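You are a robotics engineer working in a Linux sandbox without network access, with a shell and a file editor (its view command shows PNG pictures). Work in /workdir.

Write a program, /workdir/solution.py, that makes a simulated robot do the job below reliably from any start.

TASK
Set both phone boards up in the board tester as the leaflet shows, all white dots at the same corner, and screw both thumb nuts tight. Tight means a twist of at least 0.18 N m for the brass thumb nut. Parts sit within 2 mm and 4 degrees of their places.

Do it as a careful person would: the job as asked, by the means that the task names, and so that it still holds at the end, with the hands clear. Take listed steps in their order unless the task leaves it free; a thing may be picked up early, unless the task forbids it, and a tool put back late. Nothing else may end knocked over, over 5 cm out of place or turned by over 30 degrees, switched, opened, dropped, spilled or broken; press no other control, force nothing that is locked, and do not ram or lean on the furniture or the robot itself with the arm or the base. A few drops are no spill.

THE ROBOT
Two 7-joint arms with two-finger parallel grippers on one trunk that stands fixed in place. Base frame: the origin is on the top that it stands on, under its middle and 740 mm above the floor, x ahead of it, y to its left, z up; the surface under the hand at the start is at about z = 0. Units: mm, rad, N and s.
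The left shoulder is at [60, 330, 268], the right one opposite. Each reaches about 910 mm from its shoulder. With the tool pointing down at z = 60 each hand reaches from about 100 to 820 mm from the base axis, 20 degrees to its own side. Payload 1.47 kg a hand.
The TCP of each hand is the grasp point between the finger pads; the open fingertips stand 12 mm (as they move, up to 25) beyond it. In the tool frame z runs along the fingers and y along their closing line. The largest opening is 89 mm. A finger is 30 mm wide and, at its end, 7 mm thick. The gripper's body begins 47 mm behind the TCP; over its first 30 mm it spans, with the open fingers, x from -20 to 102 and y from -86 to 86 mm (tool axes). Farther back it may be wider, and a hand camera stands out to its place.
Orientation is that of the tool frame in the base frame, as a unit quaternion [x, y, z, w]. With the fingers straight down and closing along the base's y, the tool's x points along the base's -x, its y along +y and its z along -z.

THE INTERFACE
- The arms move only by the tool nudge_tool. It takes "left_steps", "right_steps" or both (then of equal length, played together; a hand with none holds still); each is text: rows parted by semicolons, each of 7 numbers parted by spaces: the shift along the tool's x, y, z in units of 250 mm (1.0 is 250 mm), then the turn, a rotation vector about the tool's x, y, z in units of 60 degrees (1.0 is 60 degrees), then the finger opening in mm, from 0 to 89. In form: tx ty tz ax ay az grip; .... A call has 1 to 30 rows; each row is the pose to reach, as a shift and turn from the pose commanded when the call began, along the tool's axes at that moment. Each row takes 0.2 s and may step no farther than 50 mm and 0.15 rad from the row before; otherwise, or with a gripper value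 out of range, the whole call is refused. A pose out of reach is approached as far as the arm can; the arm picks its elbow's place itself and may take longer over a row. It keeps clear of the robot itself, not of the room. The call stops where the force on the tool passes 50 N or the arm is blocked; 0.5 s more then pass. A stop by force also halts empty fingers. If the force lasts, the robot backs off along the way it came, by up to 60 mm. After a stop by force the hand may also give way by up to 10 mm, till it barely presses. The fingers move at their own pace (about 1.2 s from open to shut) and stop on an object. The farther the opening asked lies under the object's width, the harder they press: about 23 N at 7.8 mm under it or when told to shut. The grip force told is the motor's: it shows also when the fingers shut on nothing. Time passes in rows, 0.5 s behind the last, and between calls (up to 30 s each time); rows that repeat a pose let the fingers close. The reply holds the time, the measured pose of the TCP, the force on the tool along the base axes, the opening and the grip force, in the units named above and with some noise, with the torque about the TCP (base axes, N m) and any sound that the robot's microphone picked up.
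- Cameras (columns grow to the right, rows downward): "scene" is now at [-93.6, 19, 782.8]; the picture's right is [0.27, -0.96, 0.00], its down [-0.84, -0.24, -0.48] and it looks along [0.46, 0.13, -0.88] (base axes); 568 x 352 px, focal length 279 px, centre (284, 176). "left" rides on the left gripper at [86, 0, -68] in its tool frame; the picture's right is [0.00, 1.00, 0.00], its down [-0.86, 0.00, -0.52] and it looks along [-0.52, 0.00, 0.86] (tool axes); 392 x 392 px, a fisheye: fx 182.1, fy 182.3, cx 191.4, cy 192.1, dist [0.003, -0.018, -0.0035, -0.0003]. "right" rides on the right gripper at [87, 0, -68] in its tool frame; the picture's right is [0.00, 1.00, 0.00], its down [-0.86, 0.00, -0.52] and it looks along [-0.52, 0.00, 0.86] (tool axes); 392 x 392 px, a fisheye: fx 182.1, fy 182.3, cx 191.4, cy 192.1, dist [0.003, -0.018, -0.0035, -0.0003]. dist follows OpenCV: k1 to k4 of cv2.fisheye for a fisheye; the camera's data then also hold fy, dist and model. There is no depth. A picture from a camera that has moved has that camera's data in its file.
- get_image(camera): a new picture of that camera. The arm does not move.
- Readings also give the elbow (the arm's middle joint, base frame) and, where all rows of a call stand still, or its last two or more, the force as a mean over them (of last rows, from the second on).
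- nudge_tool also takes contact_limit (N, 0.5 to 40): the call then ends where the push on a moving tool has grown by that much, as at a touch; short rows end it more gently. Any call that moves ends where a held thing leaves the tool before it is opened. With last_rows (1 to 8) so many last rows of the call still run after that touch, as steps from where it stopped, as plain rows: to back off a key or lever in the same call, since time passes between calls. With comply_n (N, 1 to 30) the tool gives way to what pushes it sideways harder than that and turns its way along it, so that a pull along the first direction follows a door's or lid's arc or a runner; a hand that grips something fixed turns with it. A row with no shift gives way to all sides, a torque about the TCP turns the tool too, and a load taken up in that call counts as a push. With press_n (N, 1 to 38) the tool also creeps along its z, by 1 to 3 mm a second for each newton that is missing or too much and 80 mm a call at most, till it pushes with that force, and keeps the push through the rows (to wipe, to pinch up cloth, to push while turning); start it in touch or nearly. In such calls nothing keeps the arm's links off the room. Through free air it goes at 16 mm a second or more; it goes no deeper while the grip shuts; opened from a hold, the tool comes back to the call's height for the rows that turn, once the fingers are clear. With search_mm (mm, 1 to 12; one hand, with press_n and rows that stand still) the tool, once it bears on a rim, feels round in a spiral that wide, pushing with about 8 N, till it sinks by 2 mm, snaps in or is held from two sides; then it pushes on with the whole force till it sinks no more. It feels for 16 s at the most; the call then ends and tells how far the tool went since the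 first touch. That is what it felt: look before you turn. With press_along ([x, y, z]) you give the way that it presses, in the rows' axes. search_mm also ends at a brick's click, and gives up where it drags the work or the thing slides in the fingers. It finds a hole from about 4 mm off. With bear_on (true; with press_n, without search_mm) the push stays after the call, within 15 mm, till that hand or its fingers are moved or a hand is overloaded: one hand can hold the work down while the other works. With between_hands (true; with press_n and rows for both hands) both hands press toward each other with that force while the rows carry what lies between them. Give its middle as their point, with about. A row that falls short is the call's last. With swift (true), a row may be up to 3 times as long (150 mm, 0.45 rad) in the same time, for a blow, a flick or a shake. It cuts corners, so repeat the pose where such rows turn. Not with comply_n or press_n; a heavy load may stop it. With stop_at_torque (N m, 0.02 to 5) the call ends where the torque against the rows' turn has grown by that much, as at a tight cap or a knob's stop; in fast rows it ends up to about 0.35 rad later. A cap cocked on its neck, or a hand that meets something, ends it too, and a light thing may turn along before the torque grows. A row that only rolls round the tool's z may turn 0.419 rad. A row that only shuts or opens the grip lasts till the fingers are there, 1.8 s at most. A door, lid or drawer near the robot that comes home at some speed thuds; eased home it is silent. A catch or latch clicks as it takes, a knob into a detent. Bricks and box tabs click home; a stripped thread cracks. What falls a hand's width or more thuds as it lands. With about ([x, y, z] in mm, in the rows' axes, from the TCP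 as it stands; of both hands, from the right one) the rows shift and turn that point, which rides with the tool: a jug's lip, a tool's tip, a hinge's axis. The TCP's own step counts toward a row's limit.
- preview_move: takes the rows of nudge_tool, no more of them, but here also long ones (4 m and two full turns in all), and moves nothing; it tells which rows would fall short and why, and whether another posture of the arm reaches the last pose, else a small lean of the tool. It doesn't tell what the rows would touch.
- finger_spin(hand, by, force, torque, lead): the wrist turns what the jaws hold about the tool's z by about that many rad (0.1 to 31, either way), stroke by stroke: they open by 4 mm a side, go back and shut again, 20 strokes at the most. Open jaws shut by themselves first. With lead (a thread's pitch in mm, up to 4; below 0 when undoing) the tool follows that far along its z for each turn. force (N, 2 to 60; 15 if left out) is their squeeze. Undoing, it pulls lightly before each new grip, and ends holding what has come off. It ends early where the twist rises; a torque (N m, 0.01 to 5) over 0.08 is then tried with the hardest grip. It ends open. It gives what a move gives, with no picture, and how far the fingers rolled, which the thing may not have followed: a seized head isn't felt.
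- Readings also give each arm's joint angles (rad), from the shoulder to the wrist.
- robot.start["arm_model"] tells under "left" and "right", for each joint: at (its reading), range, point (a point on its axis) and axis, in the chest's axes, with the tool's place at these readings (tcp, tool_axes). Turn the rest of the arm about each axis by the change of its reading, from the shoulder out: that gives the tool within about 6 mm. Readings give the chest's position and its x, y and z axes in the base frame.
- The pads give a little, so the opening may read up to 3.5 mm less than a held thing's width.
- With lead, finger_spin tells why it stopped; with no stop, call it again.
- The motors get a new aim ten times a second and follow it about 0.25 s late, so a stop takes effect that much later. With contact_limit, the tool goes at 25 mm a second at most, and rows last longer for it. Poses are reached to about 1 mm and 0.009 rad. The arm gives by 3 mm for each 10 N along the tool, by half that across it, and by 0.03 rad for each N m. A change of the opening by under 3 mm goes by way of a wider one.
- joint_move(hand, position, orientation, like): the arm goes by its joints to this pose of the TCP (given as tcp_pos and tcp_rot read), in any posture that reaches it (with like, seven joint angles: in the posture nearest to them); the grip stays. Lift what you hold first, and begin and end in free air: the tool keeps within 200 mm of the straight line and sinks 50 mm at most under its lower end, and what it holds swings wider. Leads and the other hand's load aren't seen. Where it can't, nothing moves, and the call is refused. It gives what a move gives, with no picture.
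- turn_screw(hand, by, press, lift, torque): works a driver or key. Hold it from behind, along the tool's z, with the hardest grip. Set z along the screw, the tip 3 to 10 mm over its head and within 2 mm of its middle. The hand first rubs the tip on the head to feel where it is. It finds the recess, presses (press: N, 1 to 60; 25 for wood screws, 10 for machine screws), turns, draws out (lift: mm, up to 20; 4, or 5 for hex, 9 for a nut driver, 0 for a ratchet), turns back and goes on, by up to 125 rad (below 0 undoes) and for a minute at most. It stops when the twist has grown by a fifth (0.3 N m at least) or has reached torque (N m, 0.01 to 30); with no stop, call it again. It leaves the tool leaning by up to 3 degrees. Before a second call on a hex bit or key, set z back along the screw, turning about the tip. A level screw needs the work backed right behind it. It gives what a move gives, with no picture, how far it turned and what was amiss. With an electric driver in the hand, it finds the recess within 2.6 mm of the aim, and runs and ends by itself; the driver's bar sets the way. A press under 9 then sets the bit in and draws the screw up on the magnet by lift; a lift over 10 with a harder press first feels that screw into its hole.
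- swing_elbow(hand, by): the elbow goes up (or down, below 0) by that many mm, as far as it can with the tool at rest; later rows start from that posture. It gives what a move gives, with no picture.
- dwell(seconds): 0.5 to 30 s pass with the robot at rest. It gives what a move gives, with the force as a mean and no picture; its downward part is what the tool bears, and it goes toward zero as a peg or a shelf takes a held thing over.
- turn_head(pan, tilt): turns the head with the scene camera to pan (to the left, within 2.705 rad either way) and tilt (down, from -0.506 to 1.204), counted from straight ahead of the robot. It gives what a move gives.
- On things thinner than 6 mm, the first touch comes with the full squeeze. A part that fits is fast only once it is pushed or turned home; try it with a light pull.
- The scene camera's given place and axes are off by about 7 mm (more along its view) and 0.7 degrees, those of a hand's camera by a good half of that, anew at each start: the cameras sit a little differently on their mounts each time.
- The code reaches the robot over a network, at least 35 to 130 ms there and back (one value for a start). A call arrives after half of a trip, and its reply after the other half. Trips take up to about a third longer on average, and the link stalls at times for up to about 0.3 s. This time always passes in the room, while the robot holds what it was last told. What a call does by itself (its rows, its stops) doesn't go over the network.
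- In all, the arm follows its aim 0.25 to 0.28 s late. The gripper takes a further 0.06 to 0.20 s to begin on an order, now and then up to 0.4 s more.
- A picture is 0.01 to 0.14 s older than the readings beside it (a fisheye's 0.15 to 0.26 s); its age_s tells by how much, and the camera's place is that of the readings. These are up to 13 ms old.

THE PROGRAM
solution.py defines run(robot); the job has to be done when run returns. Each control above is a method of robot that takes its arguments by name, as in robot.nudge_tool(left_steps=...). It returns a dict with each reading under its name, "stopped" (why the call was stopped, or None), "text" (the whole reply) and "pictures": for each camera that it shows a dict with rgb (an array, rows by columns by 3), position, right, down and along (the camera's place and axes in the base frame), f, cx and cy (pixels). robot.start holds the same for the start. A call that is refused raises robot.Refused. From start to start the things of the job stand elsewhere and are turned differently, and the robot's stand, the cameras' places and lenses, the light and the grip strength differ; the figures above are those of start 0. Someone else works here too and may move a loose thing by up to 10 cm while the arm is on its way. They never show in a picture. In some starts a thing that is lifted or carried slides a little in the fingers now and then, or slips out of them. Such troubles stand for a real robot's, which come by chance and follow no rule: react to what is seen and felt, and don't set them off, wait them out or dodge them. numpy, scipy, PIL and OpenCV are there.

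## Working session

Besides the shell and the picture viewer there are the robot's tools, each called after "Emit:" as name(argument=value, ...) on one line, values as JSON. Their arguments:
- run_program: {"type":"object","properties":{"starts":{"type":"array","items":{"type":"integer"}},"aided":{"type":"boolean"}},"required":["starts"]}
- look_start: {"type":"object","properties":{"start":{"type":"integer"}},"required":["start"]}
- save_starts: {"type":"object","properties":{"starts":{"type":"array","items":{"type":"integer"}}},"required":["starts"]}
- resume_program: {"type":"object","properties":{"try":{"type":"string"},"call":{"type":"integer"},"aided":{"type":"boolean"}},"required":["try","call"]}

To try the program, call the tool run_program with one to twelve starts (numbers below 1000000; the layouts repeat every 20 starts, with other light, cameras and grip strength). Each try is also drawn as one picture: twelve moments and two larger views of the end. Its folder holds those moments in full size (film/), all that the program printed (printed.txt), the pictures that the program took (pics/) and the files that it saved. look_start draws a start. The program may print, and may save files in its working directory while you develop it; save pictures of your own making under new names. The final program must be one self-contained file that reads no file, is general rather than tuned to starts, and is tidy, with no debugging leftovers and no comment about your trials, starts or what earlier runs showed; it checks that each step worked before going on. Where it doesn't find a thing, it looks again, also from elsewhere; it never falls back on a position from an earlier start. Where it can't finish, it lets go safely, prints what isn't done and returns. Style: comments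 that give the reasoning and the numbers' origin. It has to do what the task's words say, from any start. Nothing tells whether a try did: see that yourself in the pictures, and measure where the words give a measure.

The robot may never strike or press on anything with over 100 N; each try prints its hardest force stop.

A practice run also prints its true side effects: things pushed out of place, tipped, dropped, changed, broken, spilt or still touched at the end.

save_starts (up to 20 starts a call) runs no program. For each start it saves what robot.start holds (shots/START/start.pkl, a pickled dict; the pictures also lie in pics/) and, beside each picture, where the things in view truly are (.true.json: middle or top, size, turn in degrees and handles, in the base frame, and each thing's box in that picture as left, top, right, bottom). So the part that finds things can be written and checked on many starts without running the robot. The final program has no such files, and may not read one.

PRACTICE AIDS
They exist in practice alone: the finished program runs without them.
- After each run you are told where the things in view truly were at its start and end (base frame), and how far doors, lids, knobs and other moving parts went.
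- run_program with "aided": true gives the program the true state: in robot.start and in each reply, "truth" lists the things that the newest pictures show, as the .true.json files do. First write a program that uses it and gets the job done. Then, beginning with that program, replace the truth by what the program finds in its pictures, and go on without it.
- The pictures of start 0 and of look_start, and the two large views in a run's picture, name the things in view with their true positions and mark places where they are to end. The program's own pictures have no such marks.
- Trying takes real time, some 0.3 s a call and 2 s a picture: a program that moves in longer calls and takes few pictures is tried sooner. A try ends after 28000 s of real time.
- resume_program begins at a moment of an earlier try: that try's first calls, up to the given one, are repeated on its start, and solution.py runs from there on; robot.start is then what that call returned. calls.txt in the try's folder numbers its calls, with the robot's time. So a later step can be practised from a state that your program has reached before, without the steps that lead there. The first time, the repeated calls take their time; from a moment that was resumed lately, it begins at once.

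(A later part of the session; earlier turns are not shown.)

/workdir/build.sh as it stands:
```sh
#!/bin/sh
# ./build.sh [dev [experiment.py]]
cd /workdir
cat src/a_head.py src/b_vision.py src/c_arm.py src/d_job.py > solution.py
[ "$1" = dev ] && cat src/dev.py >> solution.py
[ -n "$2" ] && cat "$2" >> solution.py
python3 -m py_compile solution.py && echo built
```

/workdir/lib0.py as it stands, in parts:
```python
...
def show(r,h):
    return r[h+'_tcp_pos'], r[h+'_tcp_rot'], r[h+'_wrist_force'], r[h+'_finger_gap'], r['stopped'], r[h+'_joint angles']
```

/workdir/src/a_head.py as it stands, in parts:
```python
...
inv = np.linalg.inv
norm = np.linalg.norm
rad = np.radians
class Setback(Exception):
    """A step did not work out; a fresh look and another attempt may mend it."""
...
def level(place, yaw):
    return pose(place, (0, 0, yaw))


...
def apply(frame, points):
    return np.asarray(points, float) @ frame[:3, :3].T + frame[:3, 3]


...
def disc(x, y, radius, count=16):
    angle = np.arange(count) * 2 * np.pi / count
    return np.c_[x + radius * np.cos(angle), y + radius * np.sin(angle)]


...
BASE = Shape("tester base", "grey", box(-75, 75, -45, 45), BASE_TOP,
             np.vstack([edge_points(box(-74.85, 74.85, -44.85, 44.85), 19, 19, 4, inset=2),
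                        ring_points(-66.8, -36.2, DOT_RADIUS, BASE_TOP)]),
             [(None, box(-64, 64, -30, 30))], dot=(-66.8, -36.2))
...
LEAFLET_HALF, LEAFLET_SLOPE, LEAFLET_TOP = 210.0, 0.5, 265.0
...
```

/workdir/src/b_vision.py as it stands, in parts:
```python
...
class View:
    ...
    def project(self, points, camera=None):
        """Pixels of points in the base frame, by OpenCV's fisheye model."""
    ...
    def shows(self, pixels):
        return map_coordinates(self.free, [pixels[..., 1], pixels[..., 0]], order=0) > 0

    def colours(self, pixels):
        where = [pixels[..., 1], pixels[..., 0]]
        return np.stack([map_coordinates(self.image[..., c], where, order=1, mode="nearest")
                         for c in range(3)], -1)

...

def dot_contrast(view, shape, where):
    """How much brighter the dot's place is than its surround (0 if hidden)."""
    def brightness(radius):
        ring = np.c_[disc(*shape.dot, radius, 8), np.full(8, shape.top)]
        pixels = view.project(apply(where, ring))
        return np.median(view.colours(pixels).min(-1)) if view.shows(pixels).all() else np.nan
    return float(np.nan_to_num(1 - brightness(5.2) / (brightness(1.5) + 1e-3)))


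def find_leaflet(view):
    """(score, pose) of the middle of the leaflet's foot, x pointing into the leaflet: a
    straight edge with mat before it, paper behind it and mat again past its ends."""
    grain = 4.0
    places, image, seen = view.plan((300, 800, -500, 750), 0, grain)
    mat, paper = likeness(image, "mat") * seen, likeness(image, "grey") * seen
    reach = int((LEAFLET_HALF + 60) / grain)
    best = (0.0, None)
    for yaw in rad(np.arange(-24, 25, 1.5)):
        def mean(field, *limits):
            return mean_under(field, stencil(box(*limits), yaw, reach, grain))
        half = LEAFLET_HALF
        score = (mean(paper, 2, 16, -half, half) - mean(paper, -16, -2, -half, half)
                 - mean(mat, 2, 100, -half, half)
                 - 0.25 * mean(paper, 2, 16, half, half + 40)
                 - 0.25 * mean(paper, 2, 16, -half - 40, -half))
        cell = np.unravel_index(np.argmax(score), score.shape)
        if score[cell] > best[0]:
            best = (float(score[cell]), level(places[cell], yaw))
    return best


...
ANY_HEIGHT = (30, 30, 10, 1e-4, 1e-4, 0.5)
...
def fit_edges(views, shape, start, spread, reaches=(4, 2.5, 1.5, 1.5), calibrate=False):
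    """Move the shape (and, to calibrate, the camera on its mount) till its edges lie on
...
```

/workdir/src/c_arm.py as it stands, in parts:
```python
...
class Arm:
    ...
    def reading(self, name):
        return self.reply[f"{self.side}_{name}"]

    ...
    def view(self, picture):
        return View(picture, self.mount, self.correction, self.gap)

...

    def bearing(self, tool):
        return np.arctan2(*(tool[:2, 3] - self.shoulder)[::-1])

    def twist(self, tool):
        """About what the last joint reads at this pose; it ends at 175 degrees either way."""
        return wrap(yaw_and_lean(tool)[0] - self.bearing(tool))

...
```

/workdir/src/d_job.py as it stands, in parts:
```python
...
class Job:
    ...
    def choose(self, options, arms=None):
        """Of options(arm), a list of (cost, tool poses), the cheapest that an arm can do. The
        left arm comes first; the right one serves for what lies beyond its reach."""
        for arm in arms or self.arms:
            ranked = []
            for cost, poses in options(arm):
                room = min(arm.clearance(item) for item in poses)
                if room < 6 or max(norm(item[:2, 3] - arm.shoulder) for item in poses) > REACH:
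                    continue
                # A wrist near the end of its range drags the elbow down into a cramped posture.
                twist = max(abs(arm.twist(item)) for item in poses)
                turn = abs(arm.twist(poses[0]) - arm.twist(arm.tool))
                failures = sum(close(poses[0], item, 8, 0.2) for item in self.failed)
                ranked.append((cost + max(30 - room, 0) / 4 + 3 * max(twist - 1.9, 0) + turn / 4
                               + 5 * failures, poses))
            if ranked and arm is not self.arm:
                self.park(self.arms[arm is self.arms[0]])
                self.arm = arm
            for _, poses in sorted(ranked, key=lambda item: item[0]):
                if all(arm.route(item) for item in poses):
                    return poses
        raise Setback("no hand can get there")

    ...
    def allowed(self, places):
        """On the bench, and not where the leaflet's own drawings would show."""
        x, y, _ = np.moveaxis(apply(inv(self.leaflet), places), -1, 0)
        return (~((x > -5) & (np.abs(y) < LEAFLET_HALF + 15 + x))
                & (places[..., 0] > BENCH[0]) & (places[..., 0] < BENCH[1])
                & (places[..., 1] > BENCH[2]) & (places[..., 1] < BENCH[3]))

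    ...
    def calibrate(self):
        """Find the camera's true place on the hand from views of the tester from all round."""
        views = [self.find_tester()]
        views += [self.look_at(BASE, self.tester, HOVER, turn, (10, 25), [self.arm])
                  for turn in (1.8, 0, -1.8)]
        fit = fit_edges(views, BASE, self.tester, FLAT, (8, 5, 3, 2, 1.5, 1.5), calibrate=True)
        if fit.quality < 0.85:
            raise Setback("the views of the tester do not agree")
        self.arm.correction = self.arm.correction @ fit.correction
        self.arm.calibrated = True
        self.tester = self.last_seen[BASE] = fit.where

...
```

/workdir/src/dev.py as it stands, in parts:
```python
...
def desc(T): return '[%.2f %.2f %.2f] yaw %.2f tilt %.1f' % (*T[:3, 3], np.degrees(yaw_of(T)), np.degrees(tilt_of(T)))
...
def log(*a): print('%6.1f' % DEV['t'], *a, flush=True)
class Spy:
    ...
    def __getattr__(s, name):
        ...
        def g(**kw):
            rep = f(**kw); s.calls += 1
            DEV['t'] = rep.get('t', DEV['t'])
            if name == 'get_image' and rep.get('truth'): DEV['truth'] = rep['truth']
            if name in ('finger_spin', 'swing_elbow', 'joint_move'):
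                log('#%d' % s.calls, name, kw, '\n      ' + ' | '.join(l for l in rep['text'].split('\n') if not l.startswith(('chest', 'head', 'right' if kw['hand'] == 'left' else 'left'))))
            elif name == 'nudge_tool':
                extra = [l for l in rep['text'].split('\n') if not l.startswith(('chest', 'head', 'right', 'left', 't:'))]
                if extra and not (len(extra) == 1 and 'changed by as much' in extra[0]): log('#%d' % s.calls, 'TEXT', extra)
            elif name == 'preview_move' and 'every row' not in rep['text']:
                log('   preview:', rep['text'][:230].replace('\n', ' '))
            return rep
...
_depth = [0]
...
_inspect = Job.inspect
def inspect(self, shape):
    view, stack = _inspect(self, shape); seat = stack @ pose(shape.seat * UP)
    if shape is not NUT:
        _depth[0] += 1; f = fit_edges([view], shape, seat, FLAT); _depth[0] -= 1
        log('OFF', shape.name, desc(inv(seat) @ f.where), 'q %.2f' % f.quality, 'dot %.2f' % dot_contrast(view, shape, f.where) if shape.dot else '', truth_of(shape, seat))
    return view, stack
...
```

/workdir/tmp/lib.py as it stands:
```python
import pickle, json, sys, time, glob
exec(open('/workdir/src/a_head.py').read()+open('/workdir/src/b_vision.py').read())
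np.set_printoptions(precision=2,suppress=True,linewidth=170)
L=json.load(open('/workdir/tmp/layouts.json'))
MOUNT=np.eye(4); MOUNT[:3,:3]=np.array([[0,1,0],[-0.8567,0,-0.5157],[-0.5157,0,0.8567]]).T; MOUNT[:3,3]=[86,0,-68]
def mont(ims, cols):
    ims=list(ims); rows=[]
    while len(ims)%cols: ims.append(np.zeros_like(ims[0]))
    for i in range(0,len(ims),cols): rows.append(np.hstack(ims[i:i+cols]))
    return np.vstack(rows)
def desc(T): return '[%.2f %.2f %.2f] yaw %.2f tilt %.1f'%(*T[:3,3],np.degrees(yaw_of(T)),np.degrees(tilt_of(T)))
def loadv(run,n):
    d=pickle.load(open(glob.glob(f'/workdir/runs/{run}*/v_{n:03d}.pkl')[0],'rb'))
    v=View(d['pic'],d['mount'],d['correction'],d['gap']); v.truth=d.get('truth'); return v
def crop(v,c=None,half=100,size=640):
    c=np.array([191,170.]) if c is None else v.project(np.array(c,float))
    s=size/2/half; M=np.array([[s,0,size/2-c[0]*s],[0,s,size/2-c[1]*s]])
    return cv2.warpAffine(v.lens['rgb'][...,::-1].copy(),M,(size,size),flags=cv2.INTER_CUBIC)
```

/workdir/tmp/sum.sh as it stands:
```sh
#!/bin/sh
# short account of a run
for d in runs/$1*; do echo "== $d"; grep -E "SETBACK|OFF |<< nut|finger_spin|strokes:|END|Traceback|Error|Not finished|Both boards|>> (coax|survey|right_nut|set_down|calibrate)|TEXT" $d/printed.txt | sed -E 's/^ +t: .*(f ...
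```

View /workdir/tmp/a.png

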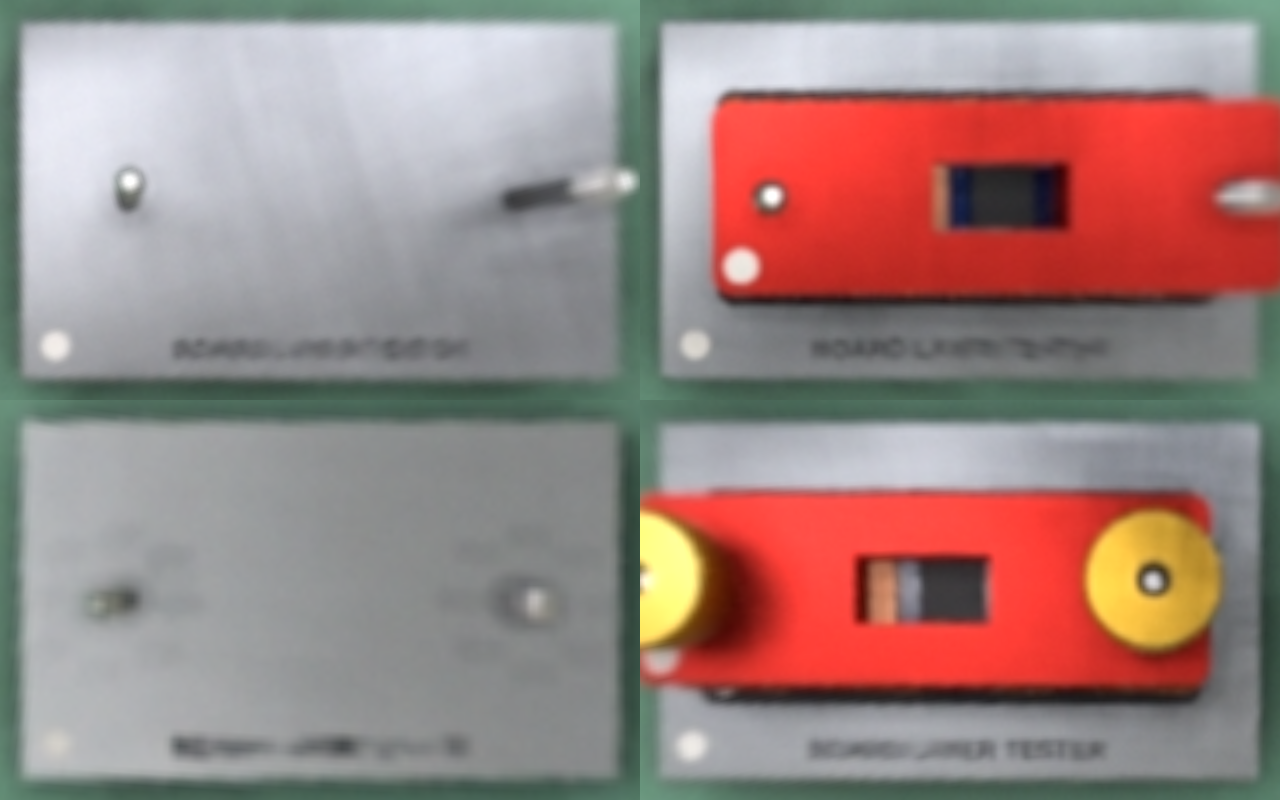

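```bash
cd /workdir && python3 - <<'EOF'
p='src/b_vision.py'; s=open(p).read()
old=s[s.index("def dot_contrast"):s.index("def find_leaflet")]
new='''def dot_contrast(view, shape, where):
    """How much brighter the dot's place is than its surround (0 if hidden). The base's bare
    metal may shine as bright as its dot, so there the lettering on the dot's side counts too."""
    def brightness(points):
        pixels = view.project(apply(where, [(x, y, shape.top) for x, y in points]))
        return view.colours(pixels).min(-1).mean() if view.shows(pixels).all() else np.nan

    pairs = [(disc(*shape.dot, 5.2, 8), disc(*shape.dot, 1.5, 8))]
    if shape is BASE:
        pairs.append([[(x, y) for x in range(-35, 36, 2) for y in rows]
                      for rows in ([-37], [-32, -41.5])])
    return np.nansum([1 - brightness(dark) / (brightness(light) + 1e-3) for dark, light in pairs])


'''
s=s.replace(old,new); open(p,'w').write(s)
p='src/c_arm.py'; s=open(p).read()
s=s.replace('''    def bearing(self, tool):''','''    def lift_elbow(self):
        """The elbow sinks as the wrist is turned to and fro, from 560 till near 370 the
        shoulder is at the end of its range; it does not come up again by itself."""
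        if self.reading("elbow")[2] < 440 and abs(self.twist(self.tool)) < 2:
            self.reply = self.robot.swing_elbow(hand=self.side, by=120)

    def bearing(self, tool):''')
open(p,'w').write(s)
p='src/d_job.py'; s=open(p).read()
s=s.replace('''        left arm comes first; the right one serves for what lies beyond its reach."""
''','''        left arm comes first; the right one serves for what lies beyond its reach."""
        if self.arm:
            self.arm.lift_elbow()
''')
s=s.replace('''        """On the bench, and not where the leaflet's own drawings would show."""
        x, y, _ = np.moveaxis(apply(inv(self.leaflet), places), -1, 0)
        return (~((x > -5) & (np.abs(y) < LEAFLET_HALF + 15 + x))
''','''        """On the bench, and not where the leaflet's drawings or an arm's foot would show."""
        x, y, _ = np.moveaxis(apply(inv(self.leaflet), places), -1, 0)
        feet = np.min([norm(places[..., :2] - arm.shoulder, axis=-1) for arm in self.arms], axis=0)
        return (~((x > -5) & (np.abs(y) < LEAFLET_HALF + 15 + x)) & (feet > 85)
''')
open(p,'w').write(s)
EOF
cat > tmp/t18.py <<'EOF'
from lib import *
import re
for run in ('015_start7','015_start2','014_start5','014_start17','013_start0','013_start1'):
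    out=[]
    for n in range(1,60):
        try: v=loadv(run,n)
        except IndexError: break
        t=[t for t in v.truth or [] if 'tester base' in t['name']]
        if not t or norm(np.array(t[0]['centre'][:2])-v.camera[:2,3])>90: continue
        f=fit_edges([v],BASE,level((*t[0]['centre'][:2],0),rad(t[0]['yaw'])),ANY_HEIGHT,(6,4,2.5,1.5))
        out.append('%d:%.2f/%.2f'%(n,*[dot_contrast(v,BASE,o) for o in (f.where,f.where@level((0,0,0),np.pi))]))
    print(run,*out)
EOF
python3 tmp/t18.py
```

```text
015_start7 1:0.31/0.01 6:0.28/0.00 11:0.32/0.00
015_start2 1:0.42/-0.00 2:0.51/0.00 3:0.48/-0.00 4:0.56/-0.01 7:0.54/0.02 8:0.51/-0.00 10:0.52/-0.01 11:0.53/-0.01 14:0.40/0.04 15:0.52/-0.01 17:0.53/-0.00 18:0.52/-0.01 20:0.46/-0.28 21:0.48/-0.01 35:0.49/0.02 36:0.45/0.01 37:0.44/0.02 40:0.48/0.02 41:0.49/0.02 42:0.48/-0.00 43:0.48/0.00 44:0.49/0.02 45:0.46/-0.01 46:0.45/-0.00
014_start5 1:0.64/-0.00 2:0.62/0.01 3:0.62/-0.01 4:0.64/0.01 9:0.66/-0.01 14:0.26/0.00 16:0.26/-0.00
014_start17 1:0.63/0.01 2:0.55/0.01 3:0.51/0.00 4:0.67/0.00 11:0.46/-0.00
013_start0 1:0.59/-0.01 2:0.52/-0.01 3:0.50/0.01 4:0.53/0.00 8:0.28/0.03 9:0.57/-0.01 12:0.54/-0.00 13:0.53/0.00 17:0.52/-0.05 18:0.57/-0.00 21:0.26/-0.00 22:0.56/-0.01 26:0.37/-0.29 27:0.57/-0.01 31:0.50/-0.01 32:0.52/0.01 33:1.04/-0.00
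013_start1 1:0.49/0.00 2:0.49/-0.00 3:0.36/0.01 4:0.46/0.03 8:0.20/0.03 9:0.38/-0.04 12:0.31/-0.03 13:0.37/-0.03 17:0.13/0.17 18:0.40/0.00 21:0.32/-0.00 22:0.37/0.01 25:0.16/-0.23 26:0.32/0.01 30:0.33/-0.00
```

```bash
cd /workdir && sed -i 's/if fit.quality < 0.85:\n            raise Setback("the views/XX/' src/d_job.py && python3 - <<'EOF'
p='/workdir/src/d_job.py'; s=open(p).read()
s=s.replace('''        if fit.quality < 0.85:
            raise Setback("the views of the tester''','''        if fit.quality < 0.78:
            raise Setback("the views of the tester''')
open(p,'w').write(s)
p='/workdir/src/dev.py'; s=open(p).read()
s=s.replace('''            if name in ('finger_spin', 'swing_elbow', 'joint_move'):''','''            if name == 'swing_elbow':
                h = kw['hand']; log('#%d' % s.calls, 'ELBOW', rep[h + '_elbow'], rep[h + '_tcp_pos'], rep[h + '_joint angles'], rep['stopped'])
            elif name in ('finger_spin', 'joint_move'):''')
s=s.replace('''def inspect(self, shape):''','''_best_fit = best_fit
def best_fit(view, shape, starts, spread):
    _depth[0] += 1; f = _best_fit(view, shape, starts, spread); _depth[0] -= 1
    if _depth[0] == 0: log('   best_fit', shape.name, desc(f.where), 'q %.2f' % f.quality)
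    return f
def inspect(self, shape):''')
s+='''    print('\\n' * 3 + '.' * 2400)
'''
open(p,'w').write(s)
EOF
./build.sh dev
```

```text
built
```

Emit:
run_program(starts=[7,17], aided=true)

```text
start 7: the program ran to its end; ended at 2636 s after 1143 calls; force stops 0; side effects: none; picture: runs/016_start7/film.png
truly, at the start (base frame, mm): tester base middle [416.0, 72.0, 29.0], turned -21.0 degrees; locating plate middle [258.0, 283.0, 22.0], turned -101.0 degrees; signal board middle [386.0, -67.0, 19.0], turned -76.0 degrees; pin plate middle [342.0, 267.0, 22.0], turned -101.0 degrees; logic board middle [317.0, -85.0, 19.0], turned -76.0 degrees; pressure plate middle [175.0, 299.0, 21.0], turned -101.0 degrees; brass thumb nut middle [326.0, -172.0, 17.0], turned 59.0 degrees; brass thumb nut middle [483.0, -89.0, 8.0], turned -33.0 degrees; board rest middle [358.0, -103.0, 9.0], turned -76.0 degrees; board tester leaflet middle [640.0, 98.0, 133.0], turned -88.0 degrees; plate rest middle [258.0, 283.0, 9.0], turned -101.0 degrees; insulating tape middle [660.0, -400.0, 10.0], turned -90.0 degrees
truly, at the end (base frame, mm): tester base middle [416.0, 71.0, 29.0], turned -22.0 degrees; locating plate middle [416.0, 72.0, 25.0], turned -22.0 degrees; pin plate middle [416.0, 71.0, 34.0], turned -23.0 degrees; logic board middle [415.0, 72.0, 37.0], turned -23.0 degrees; pressure plate middle [416.0, 71.0, 43.0], turned -22.0 degrees; brass thumb nut middle [371.0, 90.0, 54.0], turned 63.0 degrees; brass thumb nut middle [460.0, 53.0, 55.0], turned 167.0 degrees; board tester leaflet middle [640.0, 98.0, 133.0], turned -88.0 degrees; board rest middle [358.0, -103.0, 9.0], turned -76.0 degrees; plate rest middle [258.0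, 283.0, 9.0], turned -101.0 degrees
9.0 gap 88.6 force 0.1 F [-0.1, -0.7, 0.0] z 100.4
2636.4 END real 3603 s, calls 1143, looks 74



........................................................................................................................................................................................................................................................................................................................................................................................................................................................................................................................................................................................................................................................................................................................................................................................................................................................................................................................................................................................................................................................................................................................................................................................................................................................................................................................................................................................................................................................................................................................................................................................................................................................................................................................................................................................................................................................................................................................................................................................................................................................................................................................................................................................................................................................................................................................................................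........................................................................................................................................

start 17: the program ran to its end; ended at 812 s after 998 calls; force stops 0; side effects: none; picture: runs/016_start17/film.png
truly, at the start (base frame, mm): tester base middle [336.0, 132.0, 29.0], turned -118.0 degrees; locating plate middle [287.0, 378.0, 22.0], turned -97.0 degrees; signal board middle [362.0, -43.0, 19.0], turned -95.0 degrees; pin plate middle [372.0, 368.0, 22.0], turned -97.0 degrees; logic board middle [290.0, -36.0, 19.0], turned -95.0 degrees; pressure plate middle [203.0, 388.0, 21.0], turned -97.0 degrees; brass thumb nut middle [388.0, -151.0, 12.0], turned 118.0 degrees; brass thumb nut middle [405.0, -82.0, 12.0], turned -87.0 degrees; board tester leaflet middle [559.0, 51.0, 133.0], turned -95.0 degrees; board rest middle [324.0, -68.0, 9.0], turned -95.0 degrees; insulating tape middle [610.0, -350.0, 10.0], turned -90.0 degrees; plate rest middle [287.0, 378.0, 9.0], turned -97.0 degrees
truly, at the end (base frame, mm): tester base middle [335.0, 133.0, 29.0], turned -118.0 degrees; locating plate middle [335.0, 133.0, 25.0], turned -118.0 degrees; pin plate middle [335.0, 133.0, 34.0], turned -118.0 degrees; logic board middle [335.0, 133.0, 37.0], turned -118.0 degrees; pressure plate middle [179.0, 388.0, 4.0], turned 76.0 degrees; brass thumb nut middle [388.0, -151.0, 12.0], turned 118.0 degrees; brass thumb nut middle [405.0, -82.0, 12.0], turned -87.0 degrees; plate rest middle [332.0, 376.0, 9.0], turned -96.0 degrees; insulating tape middle [610.0, -350.0, 10.0], turned -90.0 degrees
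p 89.0 gap 88.9 force 0.1 F [0.3, 0.0, 0.3] z 100.4
 811.8 END real 1094 s, calls 998, looks 71



.............................................................................................................................................................................................................................................................................................................................................................................................................................................................................................................................................................................................................................................................................................................................................................................................................................................................................................................................................................................................................................................................................................................................................................................................................................................................................................................................................................................................................................................................................................................................................................................................................................................................................................................................................................................................................................................................................................................................................................................................................................................................................................................................................................................................................................................................................................................................................................................................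...................................................................................................
```

```bash
cd /workdir; tmp/sum.sh 016_start7 130 | grep -v "finger_spin" | head -60
```

```text
== runs/016_start7
   0.0 >> calibrate
  83.1 #69 TEXT ['the left tool went since the first touch: [-0.1, 1.0, -36.2]', 'stopped in row 2 (left hand): it sank and bears 
  90.3 OFF locating plate [0.48 0.10 -0.00] yaw 0.40 tilt 0.0 q 0.84 dot 0.62 T [417.0, 72.0] yaw -21.0 tilt 0 z [20.0, 29.0]
 140.3 OFF signal board [-2.99 -0.94 -0.00] yaw 0.99 tilt 0.0 q 0.49  T [420.0, 70.0] yaw -21.0 tilt 4 z [26.0, 33.0]
 140.3 >> coax  
 161.3 OFF signal board [-0.24 -0.07 0.00] yaw 0.18 tilt 0.0 q 1.00  T [416.0, 73.0] yaw -21.0 tilt 0 z [26.0, 29.0]
 205.3 #182 TEXT ['the left tool went since the first touch: [-0.7, 0.9, -27.2]', 'stopped in row 2 (left hand): it sank and bears
 212.8 OFF pin plate [0.68 -0.17 -0.00] yaw -0.10 tilt 0.0 q 0.86 dot 0.57 T [417.0, 71.0] yaw -21.0 tilt 0 z [29.0, 38.0]
 257.2 OFF logic board [-0.89 2.13 0.00] yaw -0.31 tilt 0.0 q 0.91  T [417.0, 73.0] yaw -21.0 tilt 7 z [35.0, 43.0]
 257.2 >> coax  
 277.1 OFF logic board [-0.41 -0.84 0.00] yaw 1.76 tilt 0.0 q 0.82  T [416.0, 72.0] yaw -21.0 tilt 0 z [35.0, 38.0]
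 277.1 >> coax  
 296.8 OFF logic board [-0.23 0.46 0.00] yaw -0.22 tilt 0.0 q 0.84  T [416.0, 73.0] yaw -21.0 tilt 0 z [35.0, 38.0]
 350.6 #340 TEXT ['the left tool went since the first touch: [-0.7, -1.2, -2.7]']
 363.6 OFF pressure plate [-0.61 0.25 0.00] yaw 0.34 tilt 0.0 q 0.86 dot 0.62 T [415.0, 71.0] yaw -21.0 tilt 0 z [38.0, 46.0]
 401.8 #385 TEXT ['the left tool went since the first touch: [-1.2, 3.0, -5.4]', 'stopped in row 2 (left hand): it sank and bears 
        fingers rolled: 19.548 | strokes: 7
 477.2 << nut height 3.35 T [371.0, 90.0] yaw 109.0 tilt 0 z [49.0, 64.0]
        fingers rolled: 18.692 | strokes: 8 | stopped: the twist at the wrist rose to the torque asked for
 567.4 << nut height 0.13 T [371.0, 90.0] yaw 62.0 tilt 0 z [46.0, 61.0]
 617.3 #447 TEXT ['the left tool went since the first touch: [-2.3, 2.1, -6.2]', 'stopped in row 2 (left hand): it sank and bears 
        fingers rolled: 20.246 | strokes: 7
 694.5 << nut height 5.53 T [460.0, 53.0] yaw 89.0 tilt 0 z [49.0, 64.0]
        fingers rolled: 15.813 | strokes: 7 | stopped: it turns too hard, or the strokes slip, at about 0.24 N m
 776.1 << nut height 3.23 T [460.0, 53.0] yaw -156.0 tilt 0 z [46.0, 61.0]
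        fingers rolled: 1.1 | strokes: 3 | stopped: the twist at the wrist rose to the torque asked for
 807.9 << nut height 3.93 T [460.0, 53.0] yaw 166.0 tilt 0 z [46.0, 61.0]
        fingers rolled: -6.283 | strokes: 4
 849.6 SETBACK the thumb nut jams before it is down
 856.7 << nut height 2.59 T [460.0, 53.0] yaw 166.0 tilt 0 z [47.0, 62.0]
        fingers rolled: 4.59 | strokes: 4 | stopped: it turns too hard, or the strokes slip, at about 0.23 N m
 900.1 << nut height 2.98 T [460.0, 53.0] yaw -150.0 tilt 0 z [46.0, 61.0]
        fingers rolled: 1.553 | strokes: 3 | stopped: the twist at the wrist rose to the torque asked for
 936.7 << nut height 2.59 T [460.0, 53.0] yaw 167.0 tilt 0 z [46.0, 61.0]
        fingers rolled: -6.283 | strokes: 4
 979.2 SETBACK the thumb nut jams before it is down
 986.3 << nut height 3.32 T [460.0, 53.0] yaw 166.0 tilt 0 z [47.0, 62.0]
        fingers rolled: 4.59 | strokes: 4 | stopped: it turns too hard, or the strokes slip, at about 0.23 N m
1030.0 << nut height 3.10 T [460.0, 53.0] yaw -150.0 tilt 0 z [46.0, 61.0]
        fingers rolled: 6.021 | strokes: 7 | stopped: the twist at the wrist rose to the torque asked for
1095.3 << nut height 3.26 T [460.0, 53.0] yaw 166.0 tilt 0 z [46.0, 61.0]
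        fingers rolled: -6.283 | strokes: 6
1148.2 SETBACK the thumb nut jams before it is down
1155.3 << nut height 5.15 T [460.0, 53.0] yaw -154.0 tilt 0 z [47.0, 62.0]
        fingers rolled: 5.079 | strokes: 4 | stopped: it turns too hard, or the strokes slip, at about 0.22 N m
1203.4 << nut height 3.53 T [460.0, 53.0] yaw -162.0 tilt 0 z [46.0, 61.0]
        fingers rolled: 0.471 | strokes: 2 | stopped: the twist at the wrist rose to the torque asked for
1231.7 << nut height 3.73 T [460.0, 53.0] yaw 166.0 tilt 0 z [46.0, 61.0]
        fingers rolled: -6.283 | strokes: 4
1275.8 SETBACK the thumb nut jams before it is down
1282.8 << nut height 3.32 T [460.0, 53.0] yaw 167.0 tilt 0 z [47.0, 62.0]
        fingers rolled: 4.608 | strokes: 4 | stopped: it turns too hard, or the strokes slip, at about 0.24 N m
1326.9 << nut height 2.67 T [460.0, 53.0] yaw -143.0 tilt 0 z [46.0, 61.0]
        fingers rolled: 6.353 | strokes: 5 | stopped: the twist at the wrist rose to the torque asked for
1382.8 << nut height 3.66 T [460.0, 53.0] yaw 166.0 tilt 0 z [46.0, 61.0]
        fingers rolled: -6.283 | strokes: 4
1424.8 SETBACK the thumb nut jams before it is down
1432.0 << nut height 3.89 T [460.0, 53.0] yaw 166.0 tilt 0 z [47.0, 62.0]
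        fingers rolled: 5.498 | strokes: 4 | stopped: it turns too hard, or the strokes slip, at about 0.28 N m
```

```bash
cd /workdir && tmp/sum.sh 016_start17 150 | head -60
```

```text
== runs/016_start17
   0.0 >> calibrate
  67.1 #59 TEXT ['the left tool went since the first touch: [-0.7, 0.8, -36.1]', 'stopped in row 2 (left hand): it sank and bears again, or is held fr
  74.1 OFF locating plate [0.81 0.34 0.00] yaw -0.23 tilt 0.0 q 0.88 dot 0.75 T [336.0, 132.0] yaw -118.0 tilt 0 z [20.0, 29.0]
 119.5 OFF signal board [1.48 0.48 0.00] yaw 1.60 tilt 0.0 q 0.83  T [335.0, 130.0] yaw -116.0 tilt 4 z [26.0, 33.0]
 119.5 >> coax  
 139.0 OFF signal board [1.32 0.10 0.00] yaw 1.04 tilt 0.0 q 0.89  T [335.0, 131.0] yaw -117.0 tilt 4 z [26.0, 33.0]
 139.0 >> coax  
 158.9 OFF signal board [-0.17 -0.27 0.00] yaw -0.06 tilt 0.0 q 0.99  T [335.0, 133.0] yaw -118.0 tilt 0 z [26.0, 29.0]
 191.3 #175 TEXT ['the left tool went since the first touch: [-0.9, -0.5, -27.2]', 'stopped in row 2 (left hand): it sank and bears again, or is held 
 198.4 OFF pin plate [0.44 0.34 0.00] yaw 0.07 tilt 0.0 q 0.84 dot 0.75 T [336.0, 132.0] yaw -118.0 tilt 0 z [29.0, 38.0]
 244.4 OFF logic board [0.13 -0.07 0.00] yaw -0.13 tilt 0.0 q 0.82  T [335.0, 132.0] yaw -118.0 tilt 0 z [35.0, 38.0]
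 261.9 SETBACK the pressure plate slipped out of the fingers
 267.1 SETBACK the pressure plate is not where it was seen
 273.4 SETBACK the pressure plate is not where it was seen
 273.4 >> survey -0.8
 325.4 SETBACK the fingers did not close on the pressure plate
 353.3 SETBACK the fingers did not close on the pressure plate
 384.6 SETBACK the fingers did not close on the pressure plate
 414.1 SETBACK the fingers did not close on the pressure plate
 438.1 SETBACK the fingers did not close on the pressure plate
 463.1 SETBACK the fingers met something on the way to the pressure plate
 494.5 SETBACK the fingers did not close on the pressure plate
 558.1 #577 TEXT ['the left tool went since the first touch: [-1.2, 2.5, -5.2]', 'stopped in row 2 (left hand): it sank and bears again, or is held fr
 564.8 OFF pressure plate [-0.31 -0.09 0.00] yaw -0.49 tilt 0.0 q 0.67 dot 0.80 T [335.0, 133.0] yaw -119.0 tilt 0 z [38.0, 46.0]
 564.8 SETBACK the pressure plate is not in its place
 572.4 OFF pressure plate [-0.62 -0.08 0.00] yaw -0.60 tilt 0.0 q 0.71 dot 0.84 T [335.0, 133.0] yaw -119.0 tilt 0 z [38.0, 46.0]
 588.1 SETBACK the pressure plate has to come off again
 588.1 >> set_down 
 606.7 OFF logic board [0.31 -0.24 0.00] yaw 0.02 tilt 0.0 q 0.83  T [335.0, 133.0] yaw -118.0 tilt 0 z [35.0, 38.0]
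 631.0 SETBACK the pressure plate slipped out of the fingers
 667.3 #744 TEXT ['the left tool went since the first touch: [-0.4, 0.2, -17.9]', 'stopped in row 2 (left hand): it sank and bears again, or is held f
 674.6 OFF pressure plate [0.30 0.23 0.00] yaw 0.02 tilt 0.0 q 0.70 dot -0.09 T [335.0, 132.0] yaw -118.0 tilt 180 z [38.0, 46.0]
 674.6 SETBACK the pressure plate is not in its place
 681.4 OFF pressure plate [0.36 0.26 0.00] yaw 0.11 tilt 0.0 q 0.67 dot -0.10 T [335.0, 132.0] yaw -118.0 tilt 180 z [38.0, 46.0]
 697.0 SETBACK the pressure plate has to come off again
 697.0 >> set_down 
 706.1 #797 TEXT ['stopped in row 5 (left hand): the held thing left the tool; the commanded pose is now the measured one']
 720.5 OFF logic board [0.58 -0.15 0.00] yaw 0.21 tilt 0.0 q 0.95  T [335.0, 133.0] yaw -118.0 tilt 0 z [35.0, 38.0]
 728.5 SETBACK the pressure plate is not where it was seen
 734.3 SETBACK the pressure plate is not where it was seen
 734.3 >> survey -0.8
 762.1 SETBACK the pressure plate is not where it was seen
 777.2 SETBACK no hand can get there
 777.2 >> survey 0.8
 807.2 SETBACK the pressure plate is not where it was seen
Not finished, as the pressure plate was not found within reach. Not done: the pressure plate is not in place; thumb nuts not made sure of: 2.
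 811.8 END real 1094 s, calls 998, looks 71
```

```bash
cd /workdir && awk '$1>244 && $1<356' runs/016_start17/printed.txt | grep -v "preview" | cut -c1-200 | head -90
```

```text
 244.4 #224 look 18 left [352.4 163.2 99.9] yaw -117.6 lean [-0.2  0.2] j7 -87 elbow z 563
 244.4    fit_edges tester base [336.43 132.04 -0.23] yaw -117.66 tilt 0.0 q 0.90 n 112 TRUE [336.0, 132.0] yaw -118.0 tilt 0 z [0.0, 58.0] 
 244.4    fit_edges pin plate [336.01 132.16 28.77] yaw -117.55 tilt 0.0 q 0.92 n 105 TRUE [335.0, 132.0] yaw -118.0 tilt 0 z [29.0, 38.0] 
 244.4 OFF logic board [0.13 -0.07 0.00] yaw -0.13 tilt 0.0 q 0.82  TRUE [335.0, 132.0] yaw -118.0 tilt 0 z [35.0, 38.0]
 244.4    fit_edges logic board [335.88 132.08 34.78] yaw -117.68 tilt 0.0 q 0.82 n 71 TRUE [335.0, 132.0] yaw -118.0 tilt 0 z [35.0, 38.0] 
 244.4 << sits True
 244.4    spot pressure plate ['0.26 [205. 385.]']
 244.4    spot pressure plate []
 249.8 #235 look 19 left [206.7 401.0 101.3] yaw -92.0 lean [-0.1 15. ] j7 -115 elbow z 458
 249.8    spot pressure plate ['0.86 [203. 389.]', '0.11 [187. 295.]']
 249.8    measure pressure plate [203.43 388.27 17.78] yaw -96.58 tilt 0.0 q 0.98 n 130 TRUE [203.0, 388.0] yaw -97.0 tilt 0 z [17.0, 25.0] 
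 249.8    fit_edges pressure plate [203.39 388.43 17.00] yaw -96.58 tilt 0.0 q 0.99 n 131 TRUE [203.0, 388.0] yaw -97.0 tilt 0 z [17.0, 25.0] 
 249.8 >> take pressure plate  
 252.0   grip 54.0 gap 53.7 force 0.0 F [0.6, -0.1, -0.6] z 101.6
 256.9 #247   approach in 4 calls miss [-0.02 -0.07 -0.74] rot [-0.21  0.19 -0.15]
 259.1 #248   feel from [-0.02 -0.07 11.26] free miss [-0.32 -0.47  0.16] rot [-0.13  0.17  0.35] z 45.5 F [0.1, 0.2, 0.2] gap 53.7
 259.1   settle in 0 calls miss [-0.32 -0.47  0.16]
 260.5   grip 32.0 gap 39.9 force 15.9 F [0.3, 0.2, -0.5] z 45.8
 261.9 SETBACK the pressure plate slipped out of the fingers
 261.9 >> recover
 263.1   grip 51.9 gap 52.3 force 0.0 F [0.2, -0.5, -0.8] z 99.5
 264.5   grip 89.0 gap 89.0 force 0.0 F [0.2, -0.2, 0.2] z 99.5
 267.1 #264 look 20 left [207.2 409.5 100.3] yaw -96.4 lean [-0.  14.9] j7 -114 elbow z 453
 267.1    spot pressure plate ['0.86 [227.  390.6]', '0.13 [211.  296.6]', '0.13 [241.  484.6]']
 267.1    measure pressure plate [224.15 388.70 12.76] yaw 84.86 tilt 0.0 q 0.00 n 0 TRUE [224.0, 388.0] yaw -95.0 tilt 15 z [9.0, 28.0] 
 267.1    spot pressure plate ['0.78 [223.  388.6]']
 267.1    measure pressure plate [224.16 388.72 12.84] yaw 84.87 tilt 0.0 q 0.00 n 0 TRUE [224.0, 388.0] yaw -95.0 tilt 15 z [9.0, 28.0] 
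 267.1    spot pressure plate ['0.60 [223.  380.6]', '0.11 [283.  512.6]']
 267.1    measure pressure plate [223.30 376.95 34.92] yaw -95.30 tilt 0.0 q 0.50 n 66 TRUE [224.0, 388.0] yaw -95.0 tilt 15 z [9.0, 28.0] 
 267.1 SETBACK the pressure plate is not where it was seen
 267.1    spot pressure plate ['0.26 [205. 385.]']
 267.1    spot pressure plate []
 273.4 #286 look 21 left [205.9 429.7 100.1] yaw -92.2 lean [-0.   0.3] j7 -105 elbow z 424
 273.4    spot pressure plate ['0.77 [223. 387.]', '0.11 [283. 501.]', '0.11 [209. 293.]', '0.10 [323. 305.]']
 273.4    measure pressure plate [224.07 388.25 12.79] yaw 84.94 tilt 0.0 q 0.00 n 0 TRUE [224.0, 388.0] yaw -95.0 tilt 15 z [9.0, 28.0] 
 273.4    spot pressure plate ['0.84 [227. 391.]', '0.15 [211. 297.]', '0.13 [229. 487.]', '0.11 [127. 503.]']
 273.4    measure pressure plate [224.07 388.25 12.77] yaw 84.94 tilt 0.0 q 0.00 n 0 TRUE [224.0, 388.0] yaw -95.0 tilt 15 z [9.0, 28.0] 
 273.4    spot pressure plate ['0.57 [223. 379.]']
 273.4    measure pressure plate [223.46 374.77 29.00] yaw -95.18 tilt 9.5 q 0.51 n 67 TRUE [224.0, 388.0] yaw -95.0 tilt 15 z [9.0, 28.0] 
 273.4 SETBACK the pressure plate is not where it was seen
 273.4 >> survey -0.8
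 282.4 #292 look 22 left [266.2 -92.0 259.2] yaw -119.2 lean [-0.1 19.9] j7 -73 elbow z 566
 285.8 #297 look 23 left [439.4 -36.1 257.7] yaw -98.4 lean [-0.3 20.2] j7 -72 elbow z 557
 290.2 #302 look 24 left [413.2 317.3 260.4] yaw -59.2 lean [ 0.  20.1] j7 -62 elbow z 536
 293.8 #307 look 25 left [232.1 174.7 260.5] yaw -101.2 lean [ 0.1 19.8] j7 -71 elbow z 457
 293.8    spot pressure plate []
 293.8    spot pressure plate []
 293.8    spot pressure plate ['0.54 [223. 385.]', '0.12 [ 91. 484.]']
 293.8    spot pressure plate ['0.81 [223. 388.]', '0.10 [202. 295.]']
 304.5 #316 look 26 left [223.2 353.3 99.5] yaw 87.5 lean [0.1 0.1] j7 112 elbow z 350
 304.5    spot pressure plate ['0.79 [225. 390.]', '0.12 [285. 506.]', '0.12 [159. 506.]']
 304.5    measure pressure plate [222.95 389.00 15.57] yaw -95.01 tilt 14.7 q 0.99 n 99 TRUE [224.0, 388.0] yaw -95.0 tilt 15 z [9.0, 28.0] 
 306.3 #317 ELBOW [-185.8, 477.8, 349.6] [222.6, 352.9, 99.5] [0.419, -1.415, -0.787, 3.159, -0.791, 1.405, 1.96] None
 309.1 #325 look 27 left [225.8 351.6 100.0] yaw 85.5 lean [14.6  0.7] j7 116 elbow z 454
 309.1    spot pressure plate ['0.83 [224.95 389.  ]', '0.11 [246.95 509.  ]']
 309.1    measure pressure plate [224.71 388.55 15.46] yaw -94.85 tilt 0.0 q 0.88 n 116 TRUE [224.0, 388.0] yaw -95.0 tilt 15 z [9.0, 28.0] 
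 309.1    fit_edges pressure plate [225.04 388.57 17.00] yaw -94.80 tilt 0.0 q 0.83 n 109 TRUE [224.0, 388.0] yaw -95.0 tilt 15 z [9.0, 28.0] 
 312.2 #333 look 28 left [223.2 352.5 99.9] yaw 84.9 lean [ 0.3 -0.3] j7 110 elbow z 346
 312.2    spot pressure plate ['0.80 [225.04 390.57]', '0.12 [161.04 506.57]', '0.12 [269.04 506.57]', '0.11 [315.04 308.57]']
 312.2    measure pressure plate [223.90 388.86 14.36] yaw -95.12 tilt 0.0 q 0.72 n 95 TRUE [224.0, 388.0] yaw -95.0 tilt 15 z [9.0, 28.0] 
 314.0 #334 ELBOW [-179.7, 482.6, 346.0] [222.7, 352.0, 100.1] [0.431, -1.417, -0.798, 3.154, -0.792, 1.412, 1.92] None
 314.0 >> take pressure plate  
 315.7   grip 54.0 gap 54.3 force 0.0 F [-0.1, -0.6, -0.1] z 100.1
 321.5 #343   approach in 4 calls miss [-0.3  -0.46 -0.14] rot [ 0.08 -0.08  0.02]
 323.7 #344   feel from [-0.3  -0.46 11.86] free miss [ 0.3   0.44 -0.34] rot [ 0.08 -0.08  0.02] z 39.3 F [-0.5, -0.2, 0.0] gap 54.3
 323.7   settle in 0 calls miss [ 0.3   0.44 -0.34]
 325.4   grip 32.0 gap 35.0 force 8.7 F [-2.8, 0.1, 9.3] z 42.0
 325.4 SETBACK the fingers did not close on the pressure plate
 325.4 >> recover
 328.1   grip 47.0 gap 46.8 force 0.1 F [0.6, -0.4, 0.4] z 44.0
 331.0   grip 89.0 gap 88.8 force 0.0 F [0.8, 0.0, -0.4] z 97.7
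 332.2 #349 ELBOW [-194.1, 447.4, 359.8] [225.4, 389.4, 97.7] [0.293, -1.365, -0.864, 3.124, -0.864, 1.377, 1.758] None
 340.5 #358 look 29 left [228.0 424.1 100.0] yaw -95.1 lean [-0.2  0.2] j7 -73 elbow z 246
 340.5    spot pressure plate ['0.76 [231.9  386.86]', '0.15 [297.9  270.86]', '0.12 [175.9  268.86]', '0.10 [135.9  466.86]']
 340.5    measure pressure plate [230.99 387.40 12.94] yaw 83.67 tilt 0.0 q 0.61 n 81 TRUE [231.0, 388.0] yaw -97.0 tilt 17 z [9.0, 28.0] 
 340.5 >> take pressure plate  
 343.0   grip 54.0 gap 53.8 force 0.2 F [0.6, 0.2, 0.5] z 100.5
 349.0 #367   approach in 4 calls miss [-0.59  0.8  -0.42] rot [-0.01 -0.16 -0.16]
 351.4 #368   feel from [-0.59  0.8  11.58] TOUCH miss [0.31 0.4  1.08] rot [-0.01 -0.16 -0.16] z 39.3 F [0.7, 0.3, 0.8] gap 53.8
 353.3   grip 32.0 gap 35.2 force 9.0 F [-2.9, 1.7, 8.6] z 42.0
 353.3 SETBACK the fingers did not close on the pressure plate
 353.3 >> recover
 355.4   grip 47.2 gap 47.6 force 0.1 F [0.7, -0.5, 0.5] z 42.5
```

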